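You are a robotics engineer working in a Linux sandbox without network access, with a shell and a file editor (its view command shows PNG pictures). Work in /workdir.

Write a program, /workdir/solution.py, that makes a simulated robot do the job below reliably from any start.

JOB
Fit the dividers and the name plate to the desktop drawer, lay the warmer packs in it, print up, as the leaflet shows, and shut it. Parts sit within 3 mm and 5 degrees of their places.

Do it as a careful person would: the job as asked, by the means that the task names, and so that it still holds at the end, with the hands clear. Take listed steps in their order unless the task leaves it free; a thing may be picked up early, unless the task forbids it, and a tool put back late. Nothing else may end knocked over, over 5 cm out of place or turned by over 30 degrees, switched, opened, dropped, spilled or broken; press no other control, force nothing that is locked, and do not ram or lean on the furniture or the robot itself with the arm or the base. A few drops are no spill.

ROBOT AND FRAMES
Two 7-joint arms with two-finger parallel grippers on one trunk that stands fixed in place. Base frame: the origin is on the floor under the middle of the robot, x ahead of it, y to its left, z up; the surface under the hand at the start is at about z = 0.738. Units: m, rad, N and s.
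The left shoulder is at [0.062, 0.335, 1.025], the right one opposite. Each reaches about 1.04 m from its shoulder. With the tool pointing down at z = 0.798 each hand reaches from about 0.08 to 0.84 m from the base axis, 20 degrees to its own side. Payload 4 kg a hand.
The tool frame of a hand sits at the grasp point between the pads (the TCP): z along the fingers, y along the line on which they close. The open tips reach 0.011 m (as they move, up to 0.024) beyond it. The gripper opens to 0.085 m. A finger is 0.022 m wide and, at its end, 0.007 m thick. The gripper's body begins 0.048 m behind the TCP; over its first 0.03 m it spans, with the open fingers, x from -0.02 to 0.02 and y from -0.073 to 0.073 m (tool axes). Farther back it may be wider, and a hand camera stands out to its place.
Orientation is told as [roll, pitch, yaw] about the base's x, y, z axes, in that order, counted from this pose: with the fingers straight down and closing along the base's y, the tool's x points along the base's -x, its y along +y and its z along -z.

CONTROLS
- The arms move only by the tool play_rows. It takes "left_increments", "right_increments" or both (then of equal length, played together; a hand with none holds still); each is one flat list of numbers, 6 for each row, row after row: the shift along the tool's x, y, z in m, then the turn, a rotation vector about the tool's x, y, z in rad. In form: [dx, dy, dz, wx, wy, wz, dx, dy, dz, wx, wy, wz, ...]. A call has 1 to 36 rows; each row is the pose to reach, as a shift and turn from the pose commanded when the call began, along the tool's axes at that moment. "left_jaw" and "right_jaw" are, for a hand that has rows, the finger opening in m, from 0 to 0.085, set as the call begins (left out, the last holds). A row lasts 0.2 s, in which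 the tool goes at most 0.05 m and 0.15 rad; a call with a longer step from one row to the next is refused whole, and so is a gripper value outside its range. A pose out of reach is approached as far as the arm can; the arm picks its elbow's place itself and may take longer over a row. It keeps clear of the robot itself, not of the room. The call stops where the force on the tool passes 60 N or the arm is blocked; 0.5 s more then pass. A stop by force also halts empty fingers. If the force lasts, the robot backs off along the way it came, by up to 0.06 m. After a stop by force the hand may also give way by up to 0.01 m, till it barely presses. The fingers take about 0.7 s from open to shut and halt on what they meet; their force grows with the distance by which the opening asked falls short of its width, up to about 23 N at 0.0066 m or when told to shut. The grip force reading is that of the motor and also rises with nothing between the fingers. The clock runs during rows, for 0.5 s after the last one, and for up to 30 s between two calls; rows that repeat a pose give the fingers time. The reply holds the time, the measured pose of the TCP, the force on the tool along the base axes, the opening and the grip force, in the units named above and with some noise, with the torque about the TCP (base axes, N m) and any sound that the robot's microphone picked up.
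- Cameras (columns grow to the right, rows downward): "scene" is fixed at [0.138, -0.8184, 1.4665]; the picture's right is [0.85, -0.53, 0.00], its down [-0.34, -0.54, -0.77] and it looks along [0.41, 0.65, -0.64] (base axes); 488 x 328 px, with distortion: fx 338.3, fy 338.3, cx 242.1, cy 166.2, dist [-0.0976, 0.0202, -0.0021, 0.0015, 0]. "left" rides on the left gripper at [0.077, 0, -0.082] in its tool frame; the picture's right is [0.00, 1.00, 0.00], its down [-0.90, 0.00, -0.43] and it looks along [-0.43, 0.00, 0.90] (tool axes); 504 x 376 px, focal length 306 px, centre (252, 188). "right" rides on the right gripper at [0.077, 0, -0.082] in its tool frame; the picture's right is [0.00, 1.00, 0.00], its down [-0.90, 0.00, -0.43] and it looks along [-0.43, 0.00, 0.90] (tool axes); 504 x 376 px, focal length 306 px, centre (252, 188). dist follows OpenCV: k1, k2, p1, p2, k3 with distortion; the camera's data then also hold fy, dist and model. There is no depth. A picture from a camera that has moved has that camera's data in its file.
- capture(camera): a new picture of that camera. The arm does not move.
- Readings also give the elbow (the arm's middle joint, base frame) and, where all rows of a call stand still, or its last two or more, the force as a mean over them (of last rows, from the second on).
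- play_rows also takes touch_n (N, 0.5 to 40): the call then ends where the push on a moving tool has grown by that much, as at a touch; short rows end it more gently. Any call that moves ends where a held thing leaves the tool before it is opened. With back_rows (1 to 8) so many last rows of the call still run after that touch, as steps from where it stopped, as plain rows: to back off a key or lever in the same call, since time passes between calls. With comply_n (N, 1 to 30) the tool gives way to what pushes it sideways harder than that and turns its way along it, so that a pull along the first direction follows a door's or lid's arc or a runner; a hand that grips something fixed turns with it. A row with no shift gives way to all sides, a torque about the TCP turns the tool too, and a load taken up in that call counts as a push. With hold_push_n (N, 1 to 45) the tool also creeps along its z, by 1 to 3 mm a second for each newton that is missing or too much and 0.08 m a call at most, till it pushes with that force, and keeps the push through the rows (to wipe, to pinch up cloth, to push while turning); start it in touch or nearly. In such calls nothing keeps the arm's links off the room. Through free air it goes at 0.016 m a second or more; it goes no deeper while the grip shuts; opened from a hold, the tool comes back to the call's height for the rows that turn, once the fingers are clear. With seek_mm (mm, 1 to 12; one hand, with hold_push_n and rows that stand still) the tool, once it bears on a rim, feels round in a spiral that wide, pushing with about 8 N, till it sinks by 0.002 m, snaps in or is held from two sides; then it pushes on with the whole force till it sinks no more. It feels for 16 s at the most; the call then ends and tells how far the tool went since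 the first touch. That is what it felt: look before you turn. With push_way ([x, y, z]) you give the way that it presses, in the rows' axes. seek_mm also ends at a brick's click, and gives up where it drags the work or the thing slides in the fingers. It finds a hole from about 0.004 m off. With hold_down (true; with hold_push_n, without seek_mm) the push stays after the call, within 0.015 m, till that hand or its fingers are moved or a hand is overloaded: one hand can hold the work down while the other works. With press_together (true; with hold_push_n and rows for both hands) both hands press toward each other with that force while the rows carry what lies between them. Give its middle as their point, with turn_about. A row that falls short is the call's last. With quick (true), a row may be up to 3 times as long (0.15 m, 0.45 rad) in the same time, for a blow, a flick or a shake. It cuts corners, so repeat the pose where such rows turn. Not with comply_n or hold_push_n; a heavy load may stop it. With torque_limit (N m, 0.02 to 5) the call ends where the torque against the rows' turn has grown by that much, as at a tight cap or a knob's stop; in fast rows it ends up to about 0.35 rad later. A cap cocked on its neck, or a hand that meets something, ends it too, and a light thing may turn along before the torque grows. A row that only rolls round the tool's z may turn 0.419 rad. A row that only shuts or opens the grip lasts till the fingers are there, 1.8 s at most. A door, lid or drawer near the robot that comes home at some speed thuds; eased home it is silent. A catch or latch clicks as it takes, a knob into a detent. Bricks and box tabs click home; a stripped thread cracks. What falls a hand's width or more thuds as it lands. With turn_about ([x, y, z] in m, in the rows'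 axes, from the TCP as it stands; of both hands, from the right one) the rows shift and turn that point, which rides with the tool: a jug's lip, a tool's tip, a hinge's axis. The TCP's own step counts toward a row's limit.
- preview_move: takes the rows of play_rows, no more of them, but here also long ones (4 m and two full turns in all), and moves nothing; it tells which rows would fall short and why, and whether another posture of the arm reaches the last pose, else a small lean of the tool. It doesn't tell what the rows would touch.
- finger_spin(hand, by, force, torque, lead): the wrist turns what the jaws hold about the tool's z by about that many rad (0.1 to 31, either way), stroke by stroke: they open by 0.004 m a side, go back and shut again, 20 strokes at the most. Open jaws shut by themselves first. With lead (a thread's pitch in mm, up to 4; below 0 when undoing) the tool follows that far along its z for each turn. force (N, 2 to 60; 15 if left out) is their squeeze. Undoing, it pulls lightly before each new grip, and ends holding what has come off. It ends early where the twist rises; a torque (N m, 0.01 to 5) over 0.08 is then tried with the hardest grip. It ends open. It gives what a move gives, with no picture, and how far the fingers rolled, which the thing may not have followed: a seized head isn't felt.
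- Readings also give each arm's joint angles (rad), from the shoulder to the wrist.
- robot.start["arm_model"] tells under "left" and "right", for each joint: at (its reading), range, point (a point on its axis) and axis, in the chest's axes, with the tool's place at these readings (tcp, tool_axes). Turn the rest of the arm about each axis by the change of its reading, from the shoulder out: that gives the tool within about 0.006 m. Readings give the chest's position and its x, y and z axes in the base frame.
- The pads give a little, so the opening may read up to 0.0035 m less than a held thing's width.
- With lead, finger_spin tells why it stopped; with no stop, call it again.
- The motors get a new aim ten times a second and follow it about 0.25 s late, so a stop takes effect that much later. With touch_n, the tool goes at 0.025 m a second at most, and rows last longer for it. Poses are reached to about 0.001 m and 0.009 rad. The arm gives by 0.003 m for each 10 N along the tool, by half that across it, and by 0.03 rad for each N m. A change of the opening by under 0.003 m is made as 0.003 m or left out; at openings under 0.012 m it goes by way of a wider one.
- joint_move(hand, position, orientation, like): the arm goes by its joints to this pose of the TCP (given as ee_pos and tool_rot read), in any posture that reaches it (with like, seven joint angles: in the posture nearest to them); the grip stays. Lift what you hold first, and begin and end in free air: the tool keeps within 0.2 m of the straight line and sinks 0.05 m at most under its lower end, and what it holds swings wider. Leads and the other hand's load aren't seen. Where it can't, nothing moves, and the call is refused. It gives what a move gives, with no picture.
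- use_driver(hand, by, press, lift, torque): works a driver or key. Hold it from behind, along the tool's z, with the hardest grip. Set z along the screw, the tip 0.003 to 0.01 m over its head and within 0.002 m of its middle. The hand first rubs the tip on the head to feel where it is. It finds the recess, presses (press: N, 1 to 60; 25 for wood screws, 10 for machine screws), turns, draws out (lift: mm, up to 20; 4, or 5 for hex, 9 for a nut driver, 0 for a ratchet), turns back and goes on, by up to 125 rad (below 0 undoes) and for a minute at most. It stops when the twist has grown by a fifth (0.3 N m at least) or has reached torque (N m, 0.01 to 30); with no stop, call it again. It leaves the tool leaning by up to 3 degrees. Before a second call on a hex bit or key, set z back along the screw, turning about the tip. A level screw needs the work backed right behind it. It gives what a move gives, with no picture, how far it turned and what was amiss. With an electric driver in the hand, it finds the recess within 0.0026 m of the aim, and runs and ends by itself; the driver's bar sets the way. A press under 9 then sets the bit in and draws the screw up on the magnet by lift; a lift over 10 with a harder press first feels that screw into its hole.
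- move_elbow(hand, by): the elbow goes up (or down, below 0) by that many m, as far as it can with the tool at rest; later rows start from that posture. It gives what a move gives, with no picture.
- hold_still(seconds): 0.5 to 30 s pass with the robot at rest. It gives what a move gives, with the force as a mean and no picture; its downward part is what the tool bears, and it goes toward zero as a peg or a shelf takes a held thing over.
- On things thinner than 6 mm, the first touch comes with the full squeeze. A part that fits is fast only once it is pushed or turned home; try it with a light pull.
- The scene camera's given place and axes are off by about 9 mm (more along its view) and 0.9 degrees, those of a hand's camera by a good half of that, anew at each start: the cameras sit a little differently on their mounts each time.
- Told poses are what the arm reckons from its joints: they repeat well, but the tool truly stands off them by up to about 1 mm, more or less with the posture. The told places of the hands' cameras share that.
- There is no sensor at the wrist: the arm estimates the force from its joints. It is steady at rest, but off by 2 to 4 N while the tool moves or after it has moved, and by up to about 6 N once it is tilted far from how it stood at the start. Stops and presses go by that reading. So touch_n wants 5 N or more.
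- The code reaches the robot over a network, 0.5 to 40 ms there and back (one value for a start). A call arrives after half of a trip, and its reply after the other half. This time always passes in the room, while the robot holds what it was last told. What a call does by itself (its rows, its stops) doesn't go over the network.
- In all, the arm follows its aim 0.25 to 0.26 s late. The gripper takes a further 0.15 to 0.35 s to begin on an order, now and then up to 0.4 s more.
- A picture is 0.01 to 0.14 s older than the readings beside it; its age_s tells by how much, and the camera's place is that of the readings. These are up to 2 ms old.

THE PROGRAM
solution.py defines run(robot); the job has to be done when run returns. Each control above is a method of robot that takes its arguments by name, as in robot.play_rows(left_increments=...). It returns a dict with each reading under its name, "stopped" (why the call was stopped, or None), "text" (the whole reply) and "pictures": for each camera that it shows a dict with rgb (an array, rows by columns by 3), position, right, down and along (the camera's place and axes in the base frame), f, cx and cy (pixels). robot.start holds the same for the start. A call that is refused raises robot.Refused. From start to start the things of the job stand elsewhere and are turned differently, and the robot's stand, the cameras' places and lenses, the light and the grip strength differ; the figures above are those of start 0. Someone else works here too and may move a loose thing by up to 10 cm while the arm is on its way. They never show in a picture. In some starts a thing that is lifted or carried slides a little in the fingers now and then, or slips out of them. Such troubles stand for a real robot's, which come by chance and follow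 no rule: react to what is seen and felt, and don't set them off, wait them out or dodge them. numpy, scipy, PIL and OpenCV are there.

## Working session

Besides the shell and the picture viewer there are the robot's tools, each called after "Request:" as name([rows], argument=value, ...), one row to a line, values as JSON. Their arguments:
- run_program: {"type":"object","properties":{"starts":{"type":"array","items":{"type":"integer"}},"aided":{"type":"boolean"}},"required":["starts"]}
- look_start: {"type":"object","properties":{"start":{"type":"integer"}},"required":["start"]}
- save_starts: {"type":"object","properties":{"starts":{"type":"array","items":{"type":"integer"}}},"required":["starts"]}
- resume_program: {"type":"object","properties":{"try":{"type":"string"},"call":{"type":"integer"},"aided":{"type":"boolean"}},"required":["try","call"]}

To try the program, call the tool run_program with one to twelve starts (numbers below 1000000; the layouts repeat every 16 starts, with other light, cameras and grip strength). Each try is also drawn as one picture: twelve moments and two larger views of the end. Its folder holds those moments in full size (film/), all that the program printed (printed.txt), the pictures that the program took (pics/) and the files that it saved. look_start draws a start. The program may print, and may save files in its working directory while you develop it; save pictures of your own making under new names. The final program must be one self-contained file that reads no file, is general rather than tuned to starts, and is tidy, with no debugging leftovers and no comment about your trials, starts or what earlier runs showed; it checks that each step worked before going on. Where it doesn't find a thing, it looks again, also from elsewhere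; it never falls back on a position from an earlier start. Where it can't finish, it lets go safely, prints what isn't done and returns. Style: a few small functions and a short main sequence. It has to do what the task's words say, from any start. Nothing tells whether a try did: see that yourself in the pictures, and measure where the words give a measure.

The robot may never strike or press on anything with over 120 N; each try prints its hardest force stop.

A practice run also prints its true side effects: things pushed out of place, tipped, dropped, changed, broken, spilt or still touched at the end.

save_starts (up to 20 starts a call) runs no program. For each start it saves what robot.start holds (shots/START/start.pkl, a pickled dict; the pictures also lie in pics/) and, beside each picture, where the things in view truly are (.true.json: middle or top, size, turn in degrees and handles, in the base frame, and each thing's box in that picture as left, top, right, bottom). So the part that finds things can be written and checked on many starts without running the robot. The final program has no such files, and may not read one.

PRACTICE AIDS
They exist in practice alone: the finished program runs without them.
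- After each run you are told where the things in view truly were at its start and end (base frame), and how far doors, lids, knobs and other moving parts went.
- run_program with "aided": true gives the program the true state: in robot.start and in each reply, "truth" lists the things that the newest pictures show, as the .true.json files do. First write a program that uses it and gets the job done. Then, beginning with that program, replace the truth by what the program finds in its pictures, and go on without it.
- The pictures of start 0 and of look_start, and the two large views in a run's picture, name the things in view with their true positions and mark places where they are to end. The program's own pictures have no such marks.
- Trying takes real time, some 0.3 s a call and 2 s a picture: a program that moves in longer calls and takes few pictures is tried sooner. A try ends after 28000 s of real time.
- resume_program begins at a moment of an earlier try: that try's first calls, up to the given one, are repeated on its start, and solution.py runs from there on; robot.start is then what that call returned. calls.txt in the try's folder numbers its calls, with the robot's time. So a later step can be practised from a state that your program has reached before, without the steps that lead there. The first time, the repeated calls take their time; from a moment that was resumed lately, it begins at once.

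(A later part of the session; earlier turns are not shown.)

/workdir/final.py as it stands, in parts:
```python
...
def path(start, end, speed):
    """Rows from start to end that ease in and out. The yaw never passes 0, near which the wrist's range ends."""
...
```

```bash
cd /workdir && for s in 93 94 95 96 97 98 99 100 101 102 103 104; do echo "== $s"; cat runs/083_start$s/printed.txt | head -20; ls runs/083_start$s/pics/*.png | tail -12 | xargs -n1 basename | tr '\n' ' '; echo; done; ls runs/083_start93 runs/083_start93/film
```

```text
== 93
While trying to lay a hand warmer pack: the hand warmer pack is not where it was.
453_left.png 456_left.png 459_left.png 461_left.png 473_left.png 474_right.png 477_right.png 481_left.png 482_right.png 487_right.png 509_right.png 527_right.png 
== 94
While trying to lay a hand warmer pack: it slipped out of the fingers.
437_left.png 440_left.png 443_left.png 445_left.png 456_left.png 457_right.png 460_right.png 464_left.png 465_right.png 470_right.png 491_right.png 511_left.png 
== 95
432_left.png 435_left.png 438_left.png 440_left.png 451_left.png 452_right.png 455_right.png 459_left.png 460_right.png 464_right.png 485_right.png 503_right.png 
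== 96
While trying to fit the short divider: it slipped out of the fingers.
While trying to fit the short divider: the short divider is not in the fingers.
While trying to fit the short divider: the short divider is not where it was.
While trying to fit the short divider: the fingers cannot get at the short divider.
While trying to lay a hand warmer pack: it slipped out of the fingers.
627_left.png 630_left.png 633_left.png 635_left.png 645_left.png 646_right.png 649_right.png 653_left.png 654_right.png 659_right.png 679_right.png 698_left.png 
== 97
448_left.png 451_left.png 454_left.png 456_left.png 468_left.png 469_right.png 472_right.png 476_left.png 477_right.png 481_right.png 502_right.png 519_right.png 
== 98
While trying to lay a hand warmer pack: it slipped out of the fingers.
469_left.png 472_left.png 475_left.png 477_left.png 488_left.png 489_right.png 492_right.png 496_left.png 497_right.png 501_right.png 521_right.png 539_left.png 
== 99
430_left.png 433_left.png 436_left.png 438_left.png 449_left.png 450_right.png 453_right.png 457_left.png 458_right.png 462_right.png 485_right.png 501_right.png 
== 100
454_left.png 457_left.png 460_left.png 462_left.png 473_left.png 474_right.png 477_right.png 481_left.png 482_right.png 487_right.png 510_right.png 528_left.png 
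== 101
While trying to fit the short divider: it slipped out of the fingers.
While trying to fit the short divider: the fingers cannot get at the short divider.
While trying to fit the short divider: it slipped out of the fingers.
While trying to fit the short divider: the short divider is not in the fingers.
While trying to fit the short divider: the fingers meet something beside the short divider.
While trying to fit the short divider: the short divider is not in the fingers.
While trying to fit the short divider: the short divider is not in the fingers.
While trying to fit the short divider: the short divider is not in the fingers.
While trying to fit the short divider: the short divider is not in the fingers.
While trying to fit the short divider: the fingers cannot get at the short divider.
While trying to lay a hand warmer pack: it slipped out of the fingers.
748_left.png 751_left.png 754_left.png 756_left.png 767_left.png 768_right.png 771_right.png 775_left.png 776_right.png 780_right.png 801_right.png 819_left.png 
== 102
431_left.png 434_left.png 438_left.png 440_left.png 450_left.png 451_right.png 454_right.png 459_left.png 460_right.png 464_right.png 485_right.png 501_right.png 
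== 103
While trying to lay a hand warmer pack: the hand warmer pack is not where it was.
452_left.png 455_left.png 458_left.png 461_left.png 471_left.png 472_right.png 475_right.png 479_left.png 480_right.png 485_right.png 505_right.png 522_right.png 
== 104
425_left.png 429_left.png 432_left.png 434_left.png 444_left.png 445_right.png 448_right.png 453_left.png 454_right.png 458_right.png 478_right.png 495_right.png 
runs/083_start93:
calls.txt
film
film.png
pics
printed.txt
solution.py

runs/083_start93/film:
00_0s.png
01_42s.png
02_73s.png
03_108s.png
04_140s.png
05_202s.png
06_254s.png
07_359s.png
08_446s.png
09_615s.png
10_721s.png
11_812s.png
```

```bash
cd /workdir && cat fin/z.py && cat fin/g.py
```

```text
# ---------------------------------------------------------------- the job

ATTEMPTS = 20                                   # at each step
MISHAPS = (Trouble, ValueError, cv2.error)      # the last two come of a picture that cannot be measured


def get_ready(bench):
    """Finds the drawer and its parts, and makes the two arms and their cameras agree."""
    bench.left.unwind()
    bench.right.unwind()
    bench.left.park()
    by_right = calibrate_on_drawer(bench, bench.right, [find_drawer(bench)])
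    bench.right.park()
    correction = calibrate_on_drawer(bench, bench.left, []) @ np.linalg.inv(by_right)
    bench.right.base, bench.right.aim = correction @ bench.right.base, correction @ bench.right.aim
    find_parts(bench)


def measure_cells(bench):
    """From here on the dividers count as a part of the drawer."""
    bench.drawer.shape, bench.fitted = DIVIDED_DRAWER, []
    bench.left.park()
    look_over(bench, bench.right)


def shut_drawer(bench):
    bench.left.park()
    look_over(bench, bench.right)
    slide_drawer(bench, 0.0)


def let_go(bench):
    """Puts back whatever a hand still holds, and lifts the hands clear."""
    for arm in (bench.left, bench.right):
        with contextlib.suppress(Trouble):
            if arm.load:
                arm.slide(shift(z=0.02) @ arm.pose)
                arm.travel(shift(z=0.03) @ arm.load.pick, bench.height(0.12), speed=0.12)
                arm.slide(arm.load.pick, 0.02, touch_n=8)
        with contextlib.suppress(Trouble):
            if bench.drawer.pose is not None and arm.pose[2, 3] < bench.height(0.12):
                arm.aim = arm.pose
                arm.release(max(arm.read("opening") + 0.003, 0.016))
                arm.slide(arm.pose @ shift(z=-0.03), 0.03, touch_n=25)
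                arm.slide(at_height(arm.pose, max(arm.pose[2, 3], bench.height(0.12))), 0.1)
            arm.park()


def persist(bench, task, step, *details):
    """Does a step; after a mishap it lets go and begins the step anew. Tells whether it got done."""
    for _ in range(ATTEMPTS):
        try:
            step(bench, *details)
            return True
        except MISHAPS as mishap:
            print(f"While trying to {task}: {mishap}.")
            let_go(bench)
    return False


def run(robot):
    bench = Bench(robot)
    steps = [("find the drawer and its parts", get_ready),
             *[(f"fit the {seat.name}", fit_part, seat) for seat in DIVIDER_SEATS],
             ("measure the cells", measure_cells),
             *[(f"lay a {seat.name}", lay_pack, seat.name) for seat in PACK_SEATS],
             ("fit the name plate", fit_part, PLATE_SEAT),
             ("check the packs", check_packs),
             ("press the dividers home", press_dividers),
             ("shut the drawer", shut_drawer)]
    while steps and persist(bench, *steps[0]):
        steps.pop(0)
    if steps:
        print(f"Not done: {', '.join(step[0] for step in steps)}.")
# ---------------------------------------------------------------- packs

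def stray_packs(bench, view):
    """The packs in the view that are not laid yet."""
    def is_laid(pack):
        return any(np.linalg.norm(view.project(pack.pose[:3, 3]) - view.project(laid.pose[:3, 3])) < 20
                   for laid in bench.contents() if laid.name == pack.name)

    packs = find_packs(view, bench.height(0.012))
    for pack in packs:
        bench.colours.setdefault(pack.name, []).append(wrapper_colour(pack, view))
    return [pack for pack in packs if not is_laid(pack)]


def blank_packs(bench, name, view, seen):
    """What else in the view has the colour of this kind of pack: one may stand on edge or lie print down."""
    packs = [thing for thing in bench.known() + seen if thing.shape is PACK]
    pixels = find_patches(view, np.median(bench.colours[name], 0), packs) if name in bench.colours else []
    return [Thing(name, BLANK, shift(*view.on_plane(pixel, bench.height(0.025))[0])) for pixel in pixels]


def study_pack(bench, arm, pack):
    """Measures a pack that may lie any way, from several sides."""
    views = bench.look_round(arm, pack, 0.26)
    spots = np.stack(np.meshgrid(span(0.04, 0.003), span(0.04, 0.003), span(0.045, 0.003) + 0.04), -1)
    spots = apply(at_height(level(pack.pose), bench.height(0)), spots.reshape(len(spots), -1, 3))
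    purple = sum(cv2.remap(diamonds(view, bench.height(0.02)), np.float32(view.project(spots)), None, cv2.INTER_LINEAR)
                 for view in views)
    pack.pose = shift(*spots.reshape(-1, 3)[purple.argmax()]) @ shift(z=-DIAMOND[2])
    if search(pack, views, (0.005, 0.005, 0.003, 0.6, 0.6, PI / 2), TUMBLED) < 0.5:
        raise Trouble(f"the {pack.name} is not where it was")
    read_print(pack, max(views, key=lambda view: fit(pack, [view], FIXED, (), [1.5])))


def study_blank(bench, arm, pack):
    """Measures by its edges a pack of which only the colour was seen. Tells whether there is one.

    Away from the unit nearly all its edges have to show, for the tray's wood can have a like colour.
    """
    views, middle = bench.look_round(arm, pack, 0.3), span(0.006, 0.003)
    enough = 0.6 if is_over_unit(bench, pack, 0.055) else 0.78
    if fit_blank(pack, views, bench.obstacles()) < enough:
        return False
    colour = np.median(bench.colours[pack.name], 0)
    plain = max(colour_match(face_colours(view, pack.pose, middle, middle), colour).mean() for view in views)
    if plain < 0.3 and pack.pose[2, 2] > 0.55:          # its print is up after all
        pack.shape = PACK
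        study_pack(bench, arm, pack)
    return True


def seek_pack(bench, free):
    """Looks round for a pack for the free seats: the farthest ahead or, after a mishap, the one that was handled."""
    def rank(pack):
        if lost:
            return gap(pack.pose, lost.pose) - 0.06 * (pack.shape is BLANK) - is_over_unit(bench, pack)
        return gap(pack.pose, shift(2, -0.3))

    arm, name, lost = bench.right, free[0].name, bench.loose
    spots = [(0.07, -0.33), (0.1, -0.5), (0.05, -0.15), (0.25, -0.35), (-0.08, -0.35), (0.0, 0.05)]
    for x, y in [between(bench.drawer.pose, lost.pose)[:2, 3]] + spots if lost else spots:
        view = bench.view_drawer(arm, (x, y, 0), 0.42)
        seen = stray_packs(bench, view)
        wanted = [pack for pack in seen if pack.name == name]
        if len(wanted) < (len(free) if lost else 1):
            wanted += blank_packs(bench, name, view, seen)
        wanted.sort(key=rank)
        for pack in wanted:
            bench.loose, bench.packs = pack, [other for other in seen if other is not pack]
            if pack.shape is BLANK:
                if study_blank(bench, arm, pack):
                    return pack
            elif lost or is_over_unit(bench, pack):
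                study_pack(bench, arm, pack)
                return pack
            elif pack is wanted[-1] or plan_grasp(arm, pack, both_ways(bench, free[0]), bench.obstacles()):
                return pack
    raise Trouble(f"no {name} is to be seen")


def locate_pack(bench, arm, pack, view):
    """Measures a pack from close by, or from farther off if glare hides its print or it has been moved."""
    start, expected = arm.aim, pack.pose
    if pack.shape is BLANK:
        fit(pack, [view], SLIDING, bench.known() + bench.packs, (2.5, 1.5))
    elif search(pack, [view], (0.015, 0.015, 0.012, 0, 0, 0.15), LYING) > 0.7:
        read_print(pack, view)
    else:
        pack.pose, opening = expected, arm.read("opening")
        study_pack(bench, arm, pack)
        arm.travel(start, bench.height(0.11), jaw=opening)
    if pack.pose[2, 2] > np.cos(0.06):
        pack.pose = level(pack.pose)


def measure_hold(arm, pack):
    """The tool's pose in the frame of the pack that it holds, which may have slid in the fingers."""
    meant, view = arm.pose @ np.linalg.inv(arm.load.hold), arm.look()
    for pitch in (0.4, 0.1):
        pack.pose = meant
        if search(pack, [view], (0.015, 0.002, 0.012, 0.2, pitch, 0), PACK_IN_HAND) > 0.7:
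            roll = to_six(between(meant, pack.pose))[3]     # the pads keep it square
            return between(pack.pose @ turn(x=-roll), arm.pose)
    raise Trouble(f"the {pack.name} is not to be seen in the fingers")


def carry_pack(bench, arm, pack, seat):
    """Takes the pack, sees how it sits in the fingers once over its cell, and sets it down there."""
    grasp = take(bench, arm, pack, both_ways(bench, seat), locate_pack)
    if pack.name != seat.name:
        raise Trouble(f"a {pack.name} is in the fingers")
    arm.slide(shift(z=0.025) @ arm.aim)
    tool = grasp.seat @ grasp.hold
    arm.travel(shift(z=0.062) @ tool, tool[2, 3] + 0.07, speed=0.15)
    tool = grasp.seat @ measure_hold(arm, pack)
    arm.move(shift(z=0.058) @ tool, 0.05)
    arm.slide(tool, 0.025, touch_n=8)
    if arm.pose[2, 3] > tool[2, 3] + 0.012:
        bench.loose = seat.at(grasp.seat)               # the next look is for what lies there
        raise Trouble(f"the {pack.name} does not go into its cell")
    arm.release(grasp.width + 0.002)
    arm.slide(shift(z=0.018) @ arm.aim, 0.03)
    arm.grip(0.052)                                     # narrower, to rise clear of the dividers
    arm.slide(shift(z=0.05) @ arm.aim, 0.08)
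    pack.pose = bench.drawer.pose @ seat.pose


def topple(bench, arm, pack):
    """Draws the upper edge of a pack that stands or leans steeply to the side where it has more room to lie."""
    def room(way):
        ray = pack.pose[:3, 3] + np.arange(0.01, 0.09, 0.003)[:, None] * way - (0, 0, 0.01)
        return sum(not inside(ray[:end + 1], bench.known()) for end in range(len(ray)))

    edge = pack.pose @ shift(*PACK.half * (0, np.sign(pack.pose[2, 1]), pack.pose[2, 2]))
    across = level(pack.pose)[:3, 1]
    move = shift(*(0.045 + 0.03 * pack.pose[2, 2]) * max((across, -across), key=room))
    for lean, upright in itertools.product((0, 0.15, 0.3, 0.45), drag_holds(arm, edge, 0, 0)):
        tool = arm.leant(upright, edge[:3, 3], lean)
        if arm.reaches(tool, 0.03) and not inside(apply(tool @ shift(z=0.004), hand_points(0)), bench.obstacles()):
            return drag(bench, arm, pack, 0, tool, move)
    return drag_clear(bench, arm, pack, [])


def free_up(bench, arm, pack):
    """Moves a pack that the fingers cannot get at."""
    if abs(pack.pose[2, 1]) > 0.5 and not is_over_unit(bench, pack):
        return topple(bench, arm, pack)
    return drag_clear(bench, arm, pack, [])


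def turn_over(bench, arm, pack):
    """Sets a pack that lay print down on its end on top of the case, so far past upright that it sinks on its back."""
    on_end = bench.case.pose @ shift(0.055, -0.12, CASE_TOP + 0.045) @ turn(z=PI / 2) @ turn(y=-1.95)
    grasp = take(bench, arm, pack, [on_end, on_end @ turn(z=PI)], locate_pack)
    arm.slide(shift(z=0.025) @ arm.aim)
    arm.travel(shift(z=0.03) @ grasp.seat @ grasp.hold, bench.height(0.18), speed=0.12)
    arm.slide(grasp.seat @ grasp.hold, 0.025, touch_n=8)
    arm.release(WIDE)
    arm.slide(arm.aim @ shift(z=-0.05), 0.03)


def set_right(bench, arm, pack):
    """Brings a tumbled pack one step nearer to lying print up."""
    if not is_upright(pack):
        return topple(bench, arm, pack)
    try:
        return turn_over(bench, arm, pack)
    except NoRoom:
        return free_up(bench, arm, pack)


def miss_in_cell(bench, seat, view):
    """How far the pack on the floor of a cell lies from its place; None if the view does not tell."""
    place = bench.drawer.pose @ seat.pose
    pack = seat.at(place)
    share = search(pack, [view], (0.008, 0.016, 0, 0, 0, 0.15), SLIDING, [bench.drawer])
    read_print(pack, view)
    if share > 0.7 and pack.name == seat.name:
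        return max(gap(place, pack.pose), 0.035 * abs(between(place, pack.pose)[1, 0]))
    return None


def lies_in_place(bench, seat, view, leeway):
    """Checks a cell in the view or, if that does not tell, from closer by."""
    miss = miss_in_cell(bench, seat, view)
    if miss is None:
        miss = miss_in_cell(bench, seat, bench.view_drawer(view.arm, seat.pose[:3, 3], 0.25, slant=0.3))
    return miss is not None and miss < leeway


def lay_pack(bench, name):
    """Lays a pack of this kind in the next free cell of its row, or in the one that it has fallen into."""
    arm, free = bench.right, [seat for seat in PACK_SEATS if seat.name == name and seat not in bench.fitted]
    bench.left.park()
    if bench.loose:
        look_over(bench, arm)
    slide_drawer(bench, TRAVEL)
    pack = seek_pack(bench, free)
    if pack.shape is BLANK:
        set_right(bench, arm, pack)
        raise Trouble(f"a {name} did not lie print up")
    seat = min(free, key=lambda seat: min(gap(bench.drawer.pose @ seat.pose, pack.pose), 0.05))
    if is_home(bench, pack, seat):
        return bench.tick_off(seat)
    try:
        carry_pack(bench, arm, pack, seat)
    except NoRoom:
        if gap(pack.pose, shift(*arm.shoulder)) > max(ARM_LENGTH - 0.03, gap(pack.pose, shift(*bench.left.shoulder))):
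            arm.park()
            arm = bench.left
        free_up(bench, arm, pack)
    if not lies_in_place(bench, seat, look_over(bench, arm, [pack]), 0.0024):
        raise Trouble(f"a {name} does not lie in its place")
    return bench.tick_off(seat)


def check_packs(bench):
    """Lays anew any pack that has been shifted since it was laid."""
    bench.left.park()
    view = look_over(bench, bench.right)
    for seat in PACK_SEATS:
        if seat in bench.fitted and not lies_in_place(bench, seat, view, 0.0026):
            bench.fitted.remove(seat)
    for seat in PACK_SEATS:
        while seat not in bench.fitted:
            bench.loose = bench.loose or seat.at(bench.drawer.pose @ seat.pose)
            lay_pack(bench, seat.name)
```

```bash
cd /workdir && cat > sheet_final.py <<'E'
import sys,glob,os
from PIL import Image,ImageDraw
run=sys.argv[1]; starts=sys.argv[3].split(','); k=int(sys.argv[2])
ims=[]
for s in starts:
    f=sorted(glob.glob(f'runs/{run}_start{s}/pics/*.png'), key=lambda p:int(os.path.basename(p).split('_')[0]))[k]
    im=Image.open(f).convert('RGB'); ImageDraw.Draw(im).text((4,4),s+' '+os.path.basename(f),fill=(255,0,0)); ims.append(im)
W,H=504,376
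sh=Image.new('RGB',(W*3,H*((len(ims)+2)//3)))
for i,im in enumerate(ims): sh.paste(im,((i%3)*W,(i//3)*H))
sh.save(sys.argv[4])
E
python sheet_final.py 083 -2 93,94,95,96,97,98,99,100,101,102,103,104 my/fin_a.png; python sheet_final.py 083 -1 93,94,95,96,97,98,99,100,101,102,103,104 my/fin_b.png
```

```text
(no output)
```

View /workdir/my/fin_a.png

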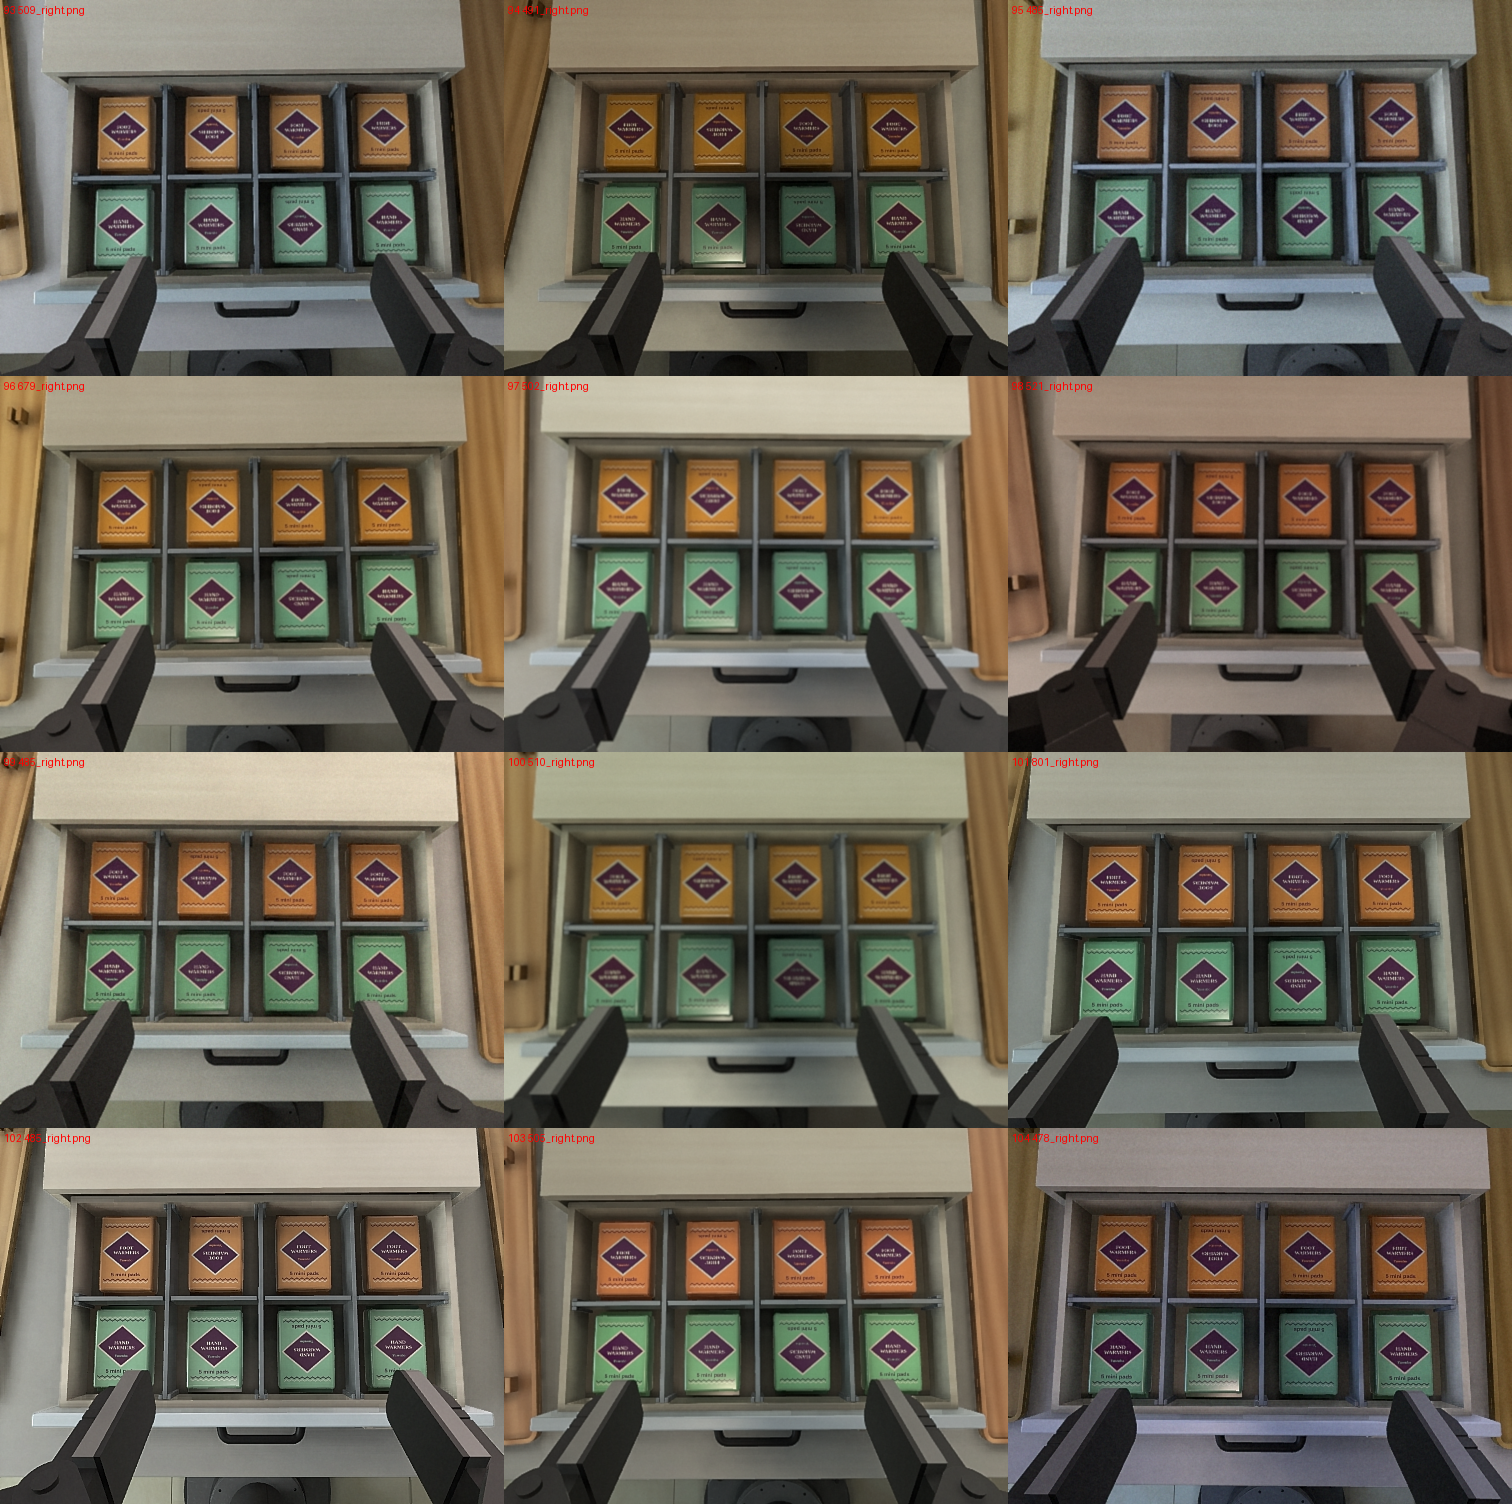

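View /workdir/my/fin_b.png

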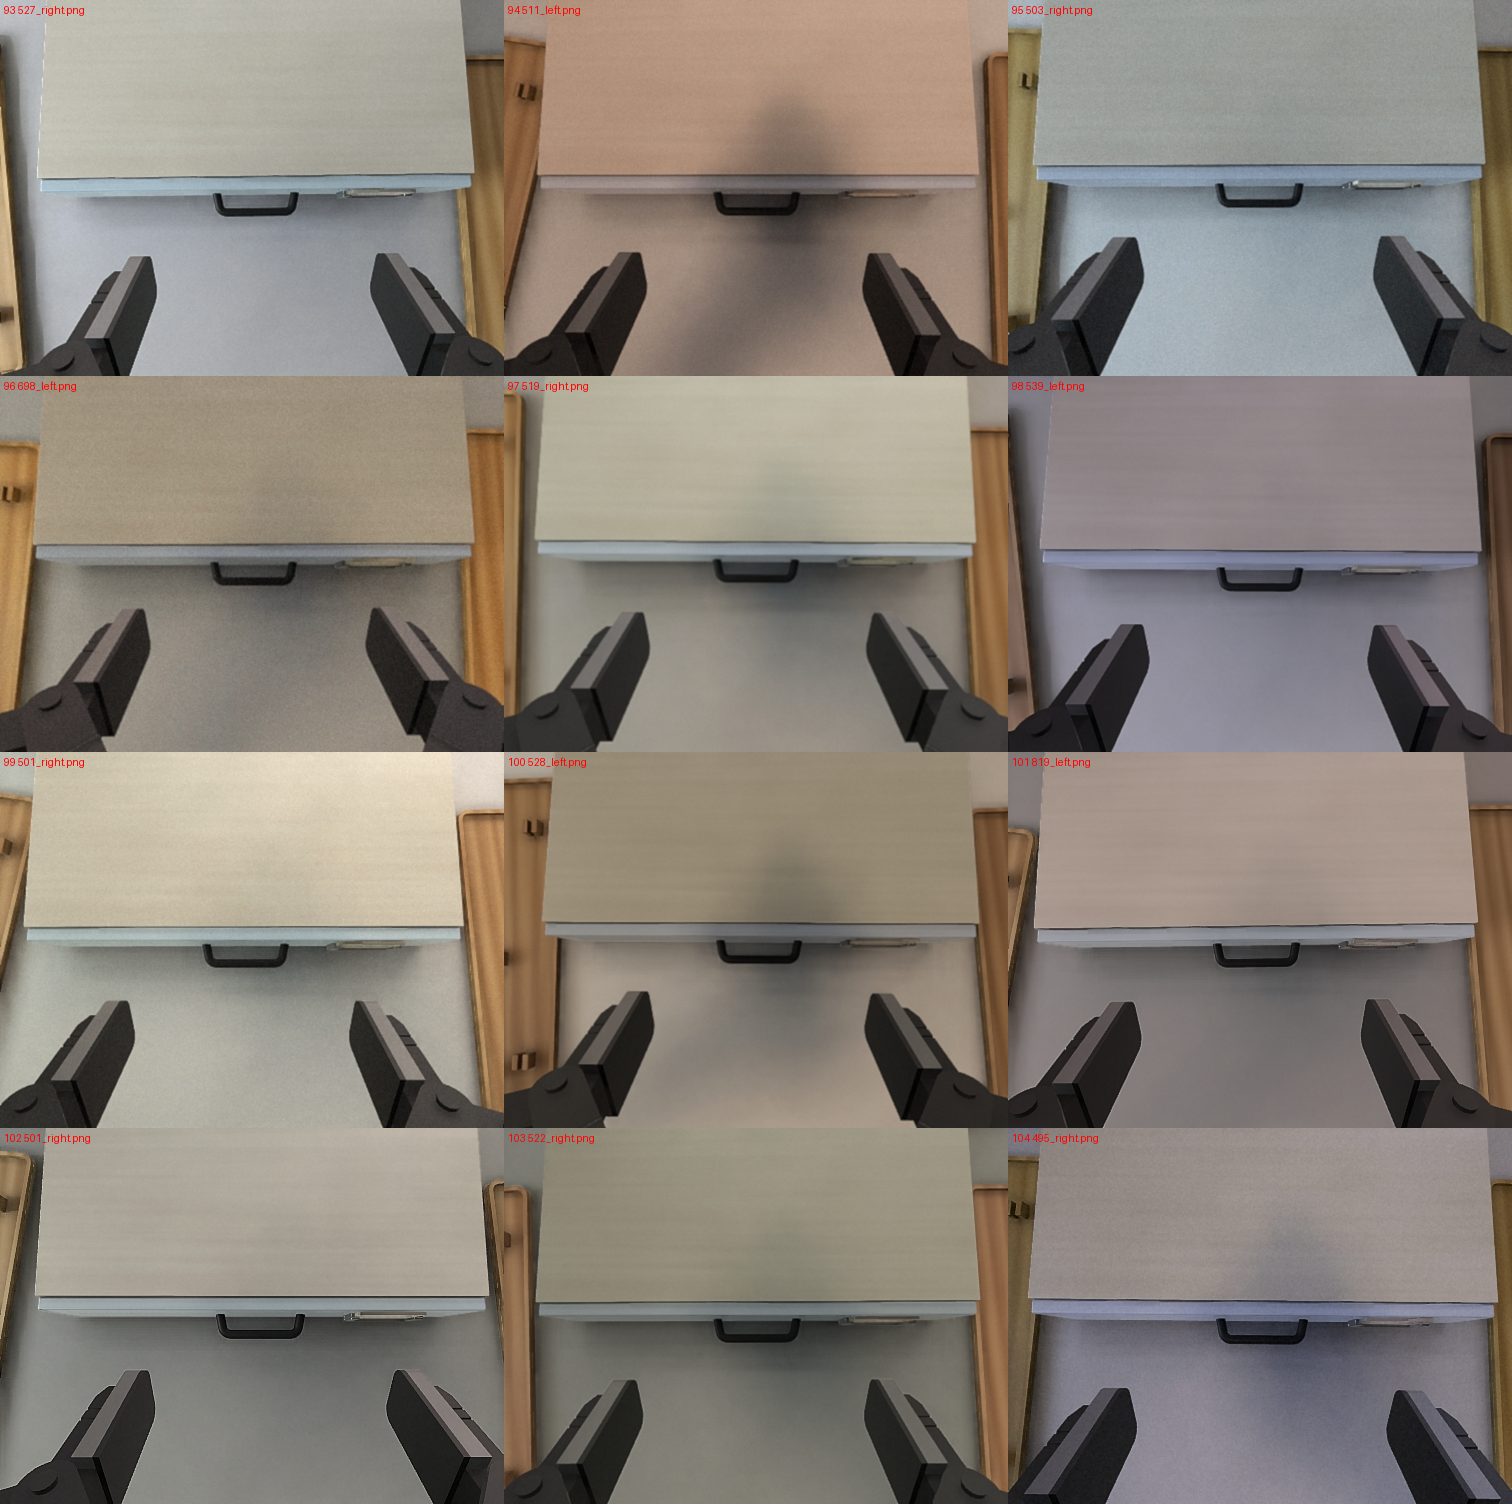

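```bash
cd /workdir && ls my | head -100; ls my | grep -i -E "leaf|plate"; grep -n -i -E "both_ways|either way|both faces|leaflet" solution.py
```

```text
a.png
all_left0.png
all_left1.png
all_right0.png
all_right1.png
all_scene0.png
all_scene1.png
b.png
b1.png
b2.png
b3.png
b4.png
b5.png
b6.png
b7.png
b8.png
b9.png
best.pkl
c.png
c1.png
c2.png
c3.png
c4.png
c5.png
c6.png
cal.pkl
cases.pkl
d.png
d1.png
d2.png
d3.png
d4.png
fin_a.png
fin_b.png
finds.pkl
finds2.pkl
leaf.png
leaves.png
pads.pkl
tr.pkl
wide.pkl
leaf.png
3:The order is the leaflet's: long divider, short dividers, foot packs (back row), hand packs (front row),
1054:def both_ways(bench, seat):
1059:    return is_upright(thing) and min(apart(pose, thing.pose, thing.shape) for pose in both_ways(bench, seat)) < 0.002
1186:    homes = [at_height(pose, top[2, 3]) for seat in PACK_SEATS for pose in both_ways(bench, seat)
1380:    giver.move(plan_handover(bench, giver, taker, both_ways(bench, seat)) @ hold, 0.12)
1382:    grasp = take(bench, taker, part, both_ways(bench, seat), locate_part)
1399:    arm, seats = bench.left, both_ways(bench, seat) if is_upright(part) else []
1621:            elif pack is wanted[-1] or plan_grasp(arm, pack, both_ways(bench, free[0]), bench.obstacles()):
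1654:    grasp = take(bench, arm, pack, both_ways(bench, seat), locate_pack)
```

View /workdir/runs/083_start101/film.png

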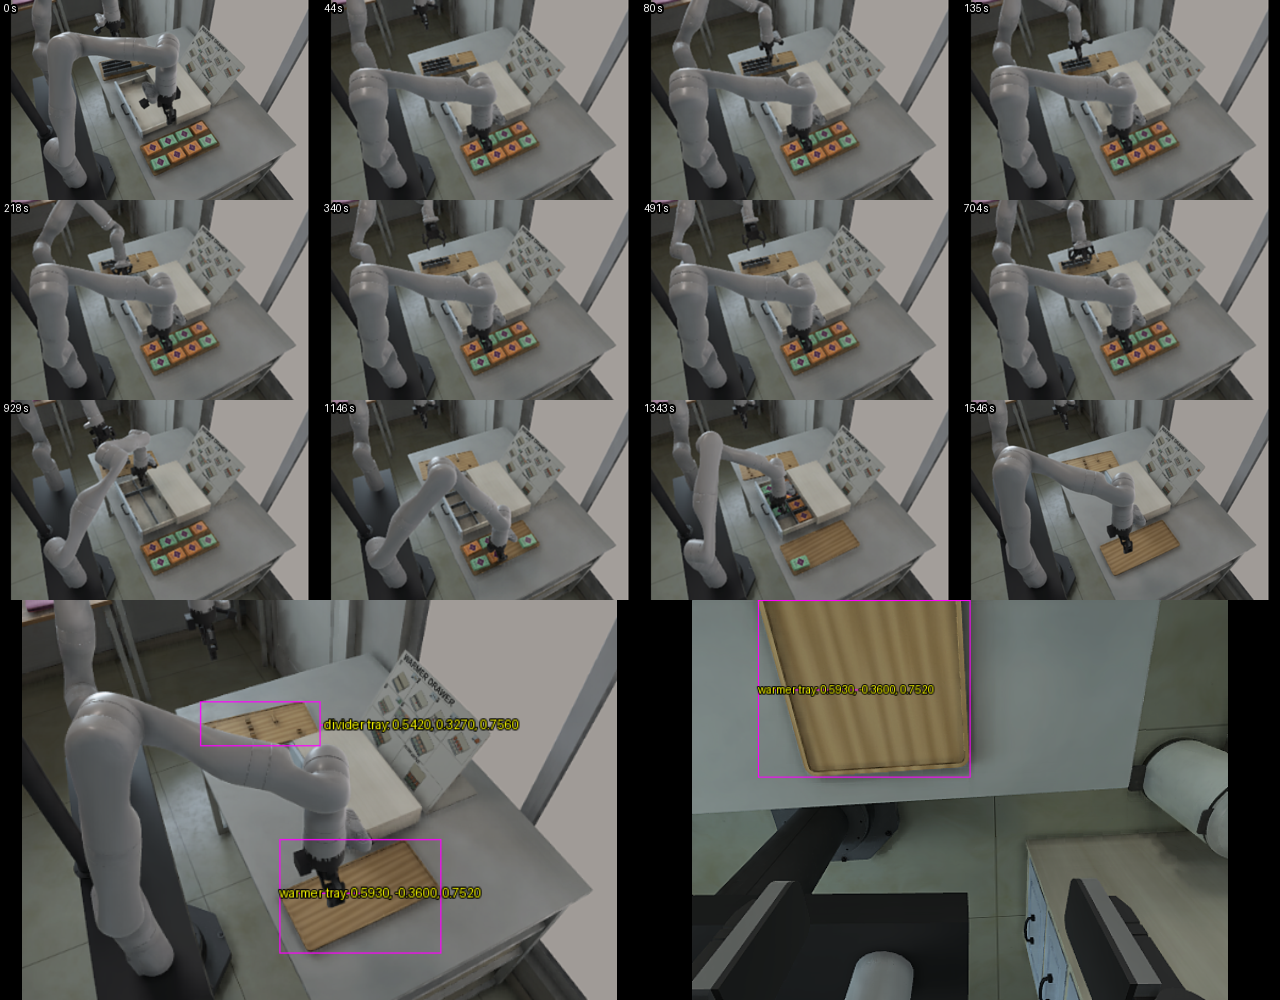

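View /workdir/my/leaf.png

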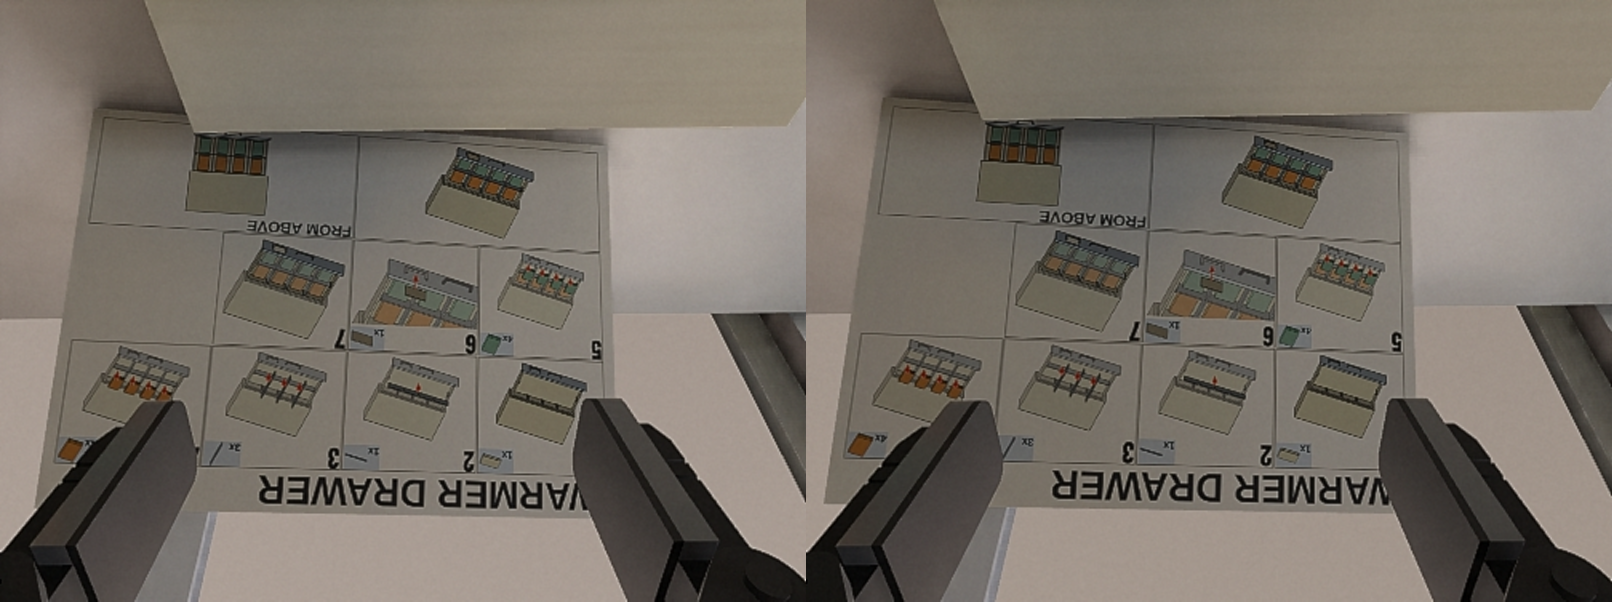

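```bash
cd /workdir && sed -n 1,140p solution.py; sed -n 1045,1065p solution.py; ls runs | head -8; ls runs/001*/pics | head -60
```

```text
"""Fits the dividers and the name plate to the desktop drawer, fills it with the warmer packs and shuts it.

The order is the leaflet's: long divider, short dividers, foot packs (back row), hand packs (front row),
name plate, shut. Things are measured by fitting models of their edges to the hand cameras' pictures.
Poses are 4 x 4 matrices in the base frame; lengths are in m, angles in rad. The main sequence is run(), at the end.
"""
import collections
import contextlib
import functools
import itertools

import cv2
import numpy as np
from scipy.optimize import least_squares
from scipy.spatial.transform import Rotation

PI = np.pi


class Trouble(Exception):
    """A step could not be done."""


class OutOfReach(Trouble):
    """A hand stopped short of its aim without having met anything."""


class NoRoom(Trouble):
    """The fingers cannot get at a thing."""


# ---------------------------------------------------------------- poses

def shift(x=0.0, y=0.0, z=0.0):
    pose = np.eye(4)
    pose[:3, 3] = x, y, z
    return pose


def turn(x=0.0, y=0.0, z=0.0):
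    pose = np.eye(4)
    pose[:3, :3] = Rotation.from_rotvec([x, y, z]).as_matrix()
    return pose


def from_six(six):
    """The pose, or poses, of a shift and a rotation vector."""
    six = np.asarray(six, float)
    pose = np.tile(np.eye(4), six.shape[:-1] + (1, 1))
    pose[..., :3, :3], pose[..., :3, 3] = Rotation.from_rotvec(six[..., 3:]).as_matrix(), six[..., :3]
    return pose


def to_six(pose):
    return np.r_[pose[:3, 3], Rotation.from_matrix(pose[:3, :3]).as_rotvec()]


def between(a, b):
    """Pose b in the axes of pose a."""
    return np.linalg.solve(a, b)


def apply(pose, points):
    return np.asarray(points) @ pose[:3, :3].T + pose[:3, 3]


def heading(pose):
    return np.arctan2(pose[1, 0], pose[0, 0])


def wrap(angle):
    return (angle + PI) % (2 * PI) - PI


def level(pose):
    return shift(*pose[:3, 3]) @ turn(z=heading(pose))


def at_height(pose, z):
    return shift(z=z - pose[2, 3]) @ pose


def gap(a, b):
    return np.linalg.norm(a[:2, 3] - b[:2, 3])


def span(reach, step):
    return np.arange(-round(reach / step), round(reach / step) + 1) * step


# ---------------------------------------------------------------- shapes

def box(x0, x1, y0, y1, z0, z1):
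    return np.sort([[x0, y0, z0], [x1, y1, z1]], axis=0)


def box_edges(groups, step):
    """Points and directions along the real edges of a body made of boxes; each group is of one material."""
    boxes = np.array([b for group in groups for b in group])
    material = np.array([i + 1 for i, group in enumerate(groups) for _ in group])
    points, directions = [], []
    for (low, high), axis, corner in itertools.product(boxes, range(3), ((0, 0), (0, 1), (1, 0), (1, 1))):
        count = max(1, round((high[axis] - low[axis]) / step))
        across = [k for k in range(3) if k != axis]
        share = np.zeros((count, 3))
        share[:, axis], share[:, across] = (np.arange(count) + 0.5) / count, corner
        line = low + share * (high - low)
        around = []
        for side in ((1, 1), (1, -1), (-1, -1), (-1, 1)):
            probe = (line + 2e-5 * np.array(side) @ np.eye(3)[across])[:, None]
            around.append((((probe > boxes[:, 0]) & (probe < boxes[:, 1])).all(2) * material).max(1))
        a, b, c, d = around
        real = ~((a == b) & (c == d) | (a == d) & (b == c)) & (np.min(around, 0) == 0)
        points += list(line[real])
        directions += [np.eye(3)[axis]] * real.sum()
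    return np.array(points), np.array(directions)


def line_edges(lines, count):
    """Points and directions along lines that are given by their corners."""
    starts, sides = np.vstack([line[:-1] for line in lines]), np.vstack([np.diff(line, axis=0) for line in lines])
    points = starts + np.linspace(0.1, 0.9, count)[:, None, None] * sides
    return points.reshape(-1, 3), np.tile(sides / np.linalg.norm(sides, axis=1, keepdims=True), (count, 1))


class Shape:
    """Solid boxes, which hide what is behind them, and points on the edges that show in a picture."""

    def __init__(self, *groups, step=0.003, edges=None):
        self.boxes = np.array([b for group in groups for b in group])
        self.half = self.boxes[:, 1].max(0)
        self.step = step
        self.points, self.directions = box_edges(groups, step) if edges is None else edges


class Thing:
    def __init__(self, name, shape, pose):
        self.name, self.shape, self.pose = name, shape, pose

    def at(self, pose):
    return upper_side(thing)[1, 2] != 0


def apart(a, b, shape):
    """How far the ends of a shape are from each other in two poses."""
    ends = shape.half * [[1, 0, 0], [-1, 0, 0]]
    return np.linalg.norm(apply(a, ends) - apply(b, ends), axis=1).max()


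def both_ways(bench, seat):
    return [bench.drawer.pose @ seat.pose @ turn(z=swap) for swap in (0, PI)]


def is_home(bench, thing, seat):
    return is_upright(thing) and min(apart(pose, thing.pose, thing.shape) for pose in both_ways(bench, seat)) < 0.002


def is_over_unit(bench, thing, margin=0.0):
    return abs(between(bench.drawer.pose, thing.pose)[1, 3]) < INNER_Y + margin


002_start1
003_start7
005_start4
006_start7
007_start7
008_start0
008_start15
008_start8ls: cannot access 'runs/001*/pics': No such file or directory
```

```bash
cd /workdir && python - <<'E'
import glob,os
from PIL import Image,ImageDraw
ims=[]
for s in (93,102):
    fs=sorted(glob.glob(f'runs/083_start{s}/pics/*.png'), key=lambda p:int(os.path.basename(p).split('_')[0]))[-12:-3]
    for f in fs:
        im=Image.open(f).convert('RGB'); ImageDraw.Draw(im).text((4,4),f'{s} '+os.path.basename(f),fill=(255,0,0)); ims.append(im)
W,H=504,376
for j in range(2):
    sh=Image.new('RGB',(W*3,H*3))
    for i,im in enumerate(ims[9*j:9*j+9]): sh.paste(im,((i%3)*W,(i//3)*H))
    sh.save(f'my/fin_p{j}.png')
E
```

```text
(no output)
```

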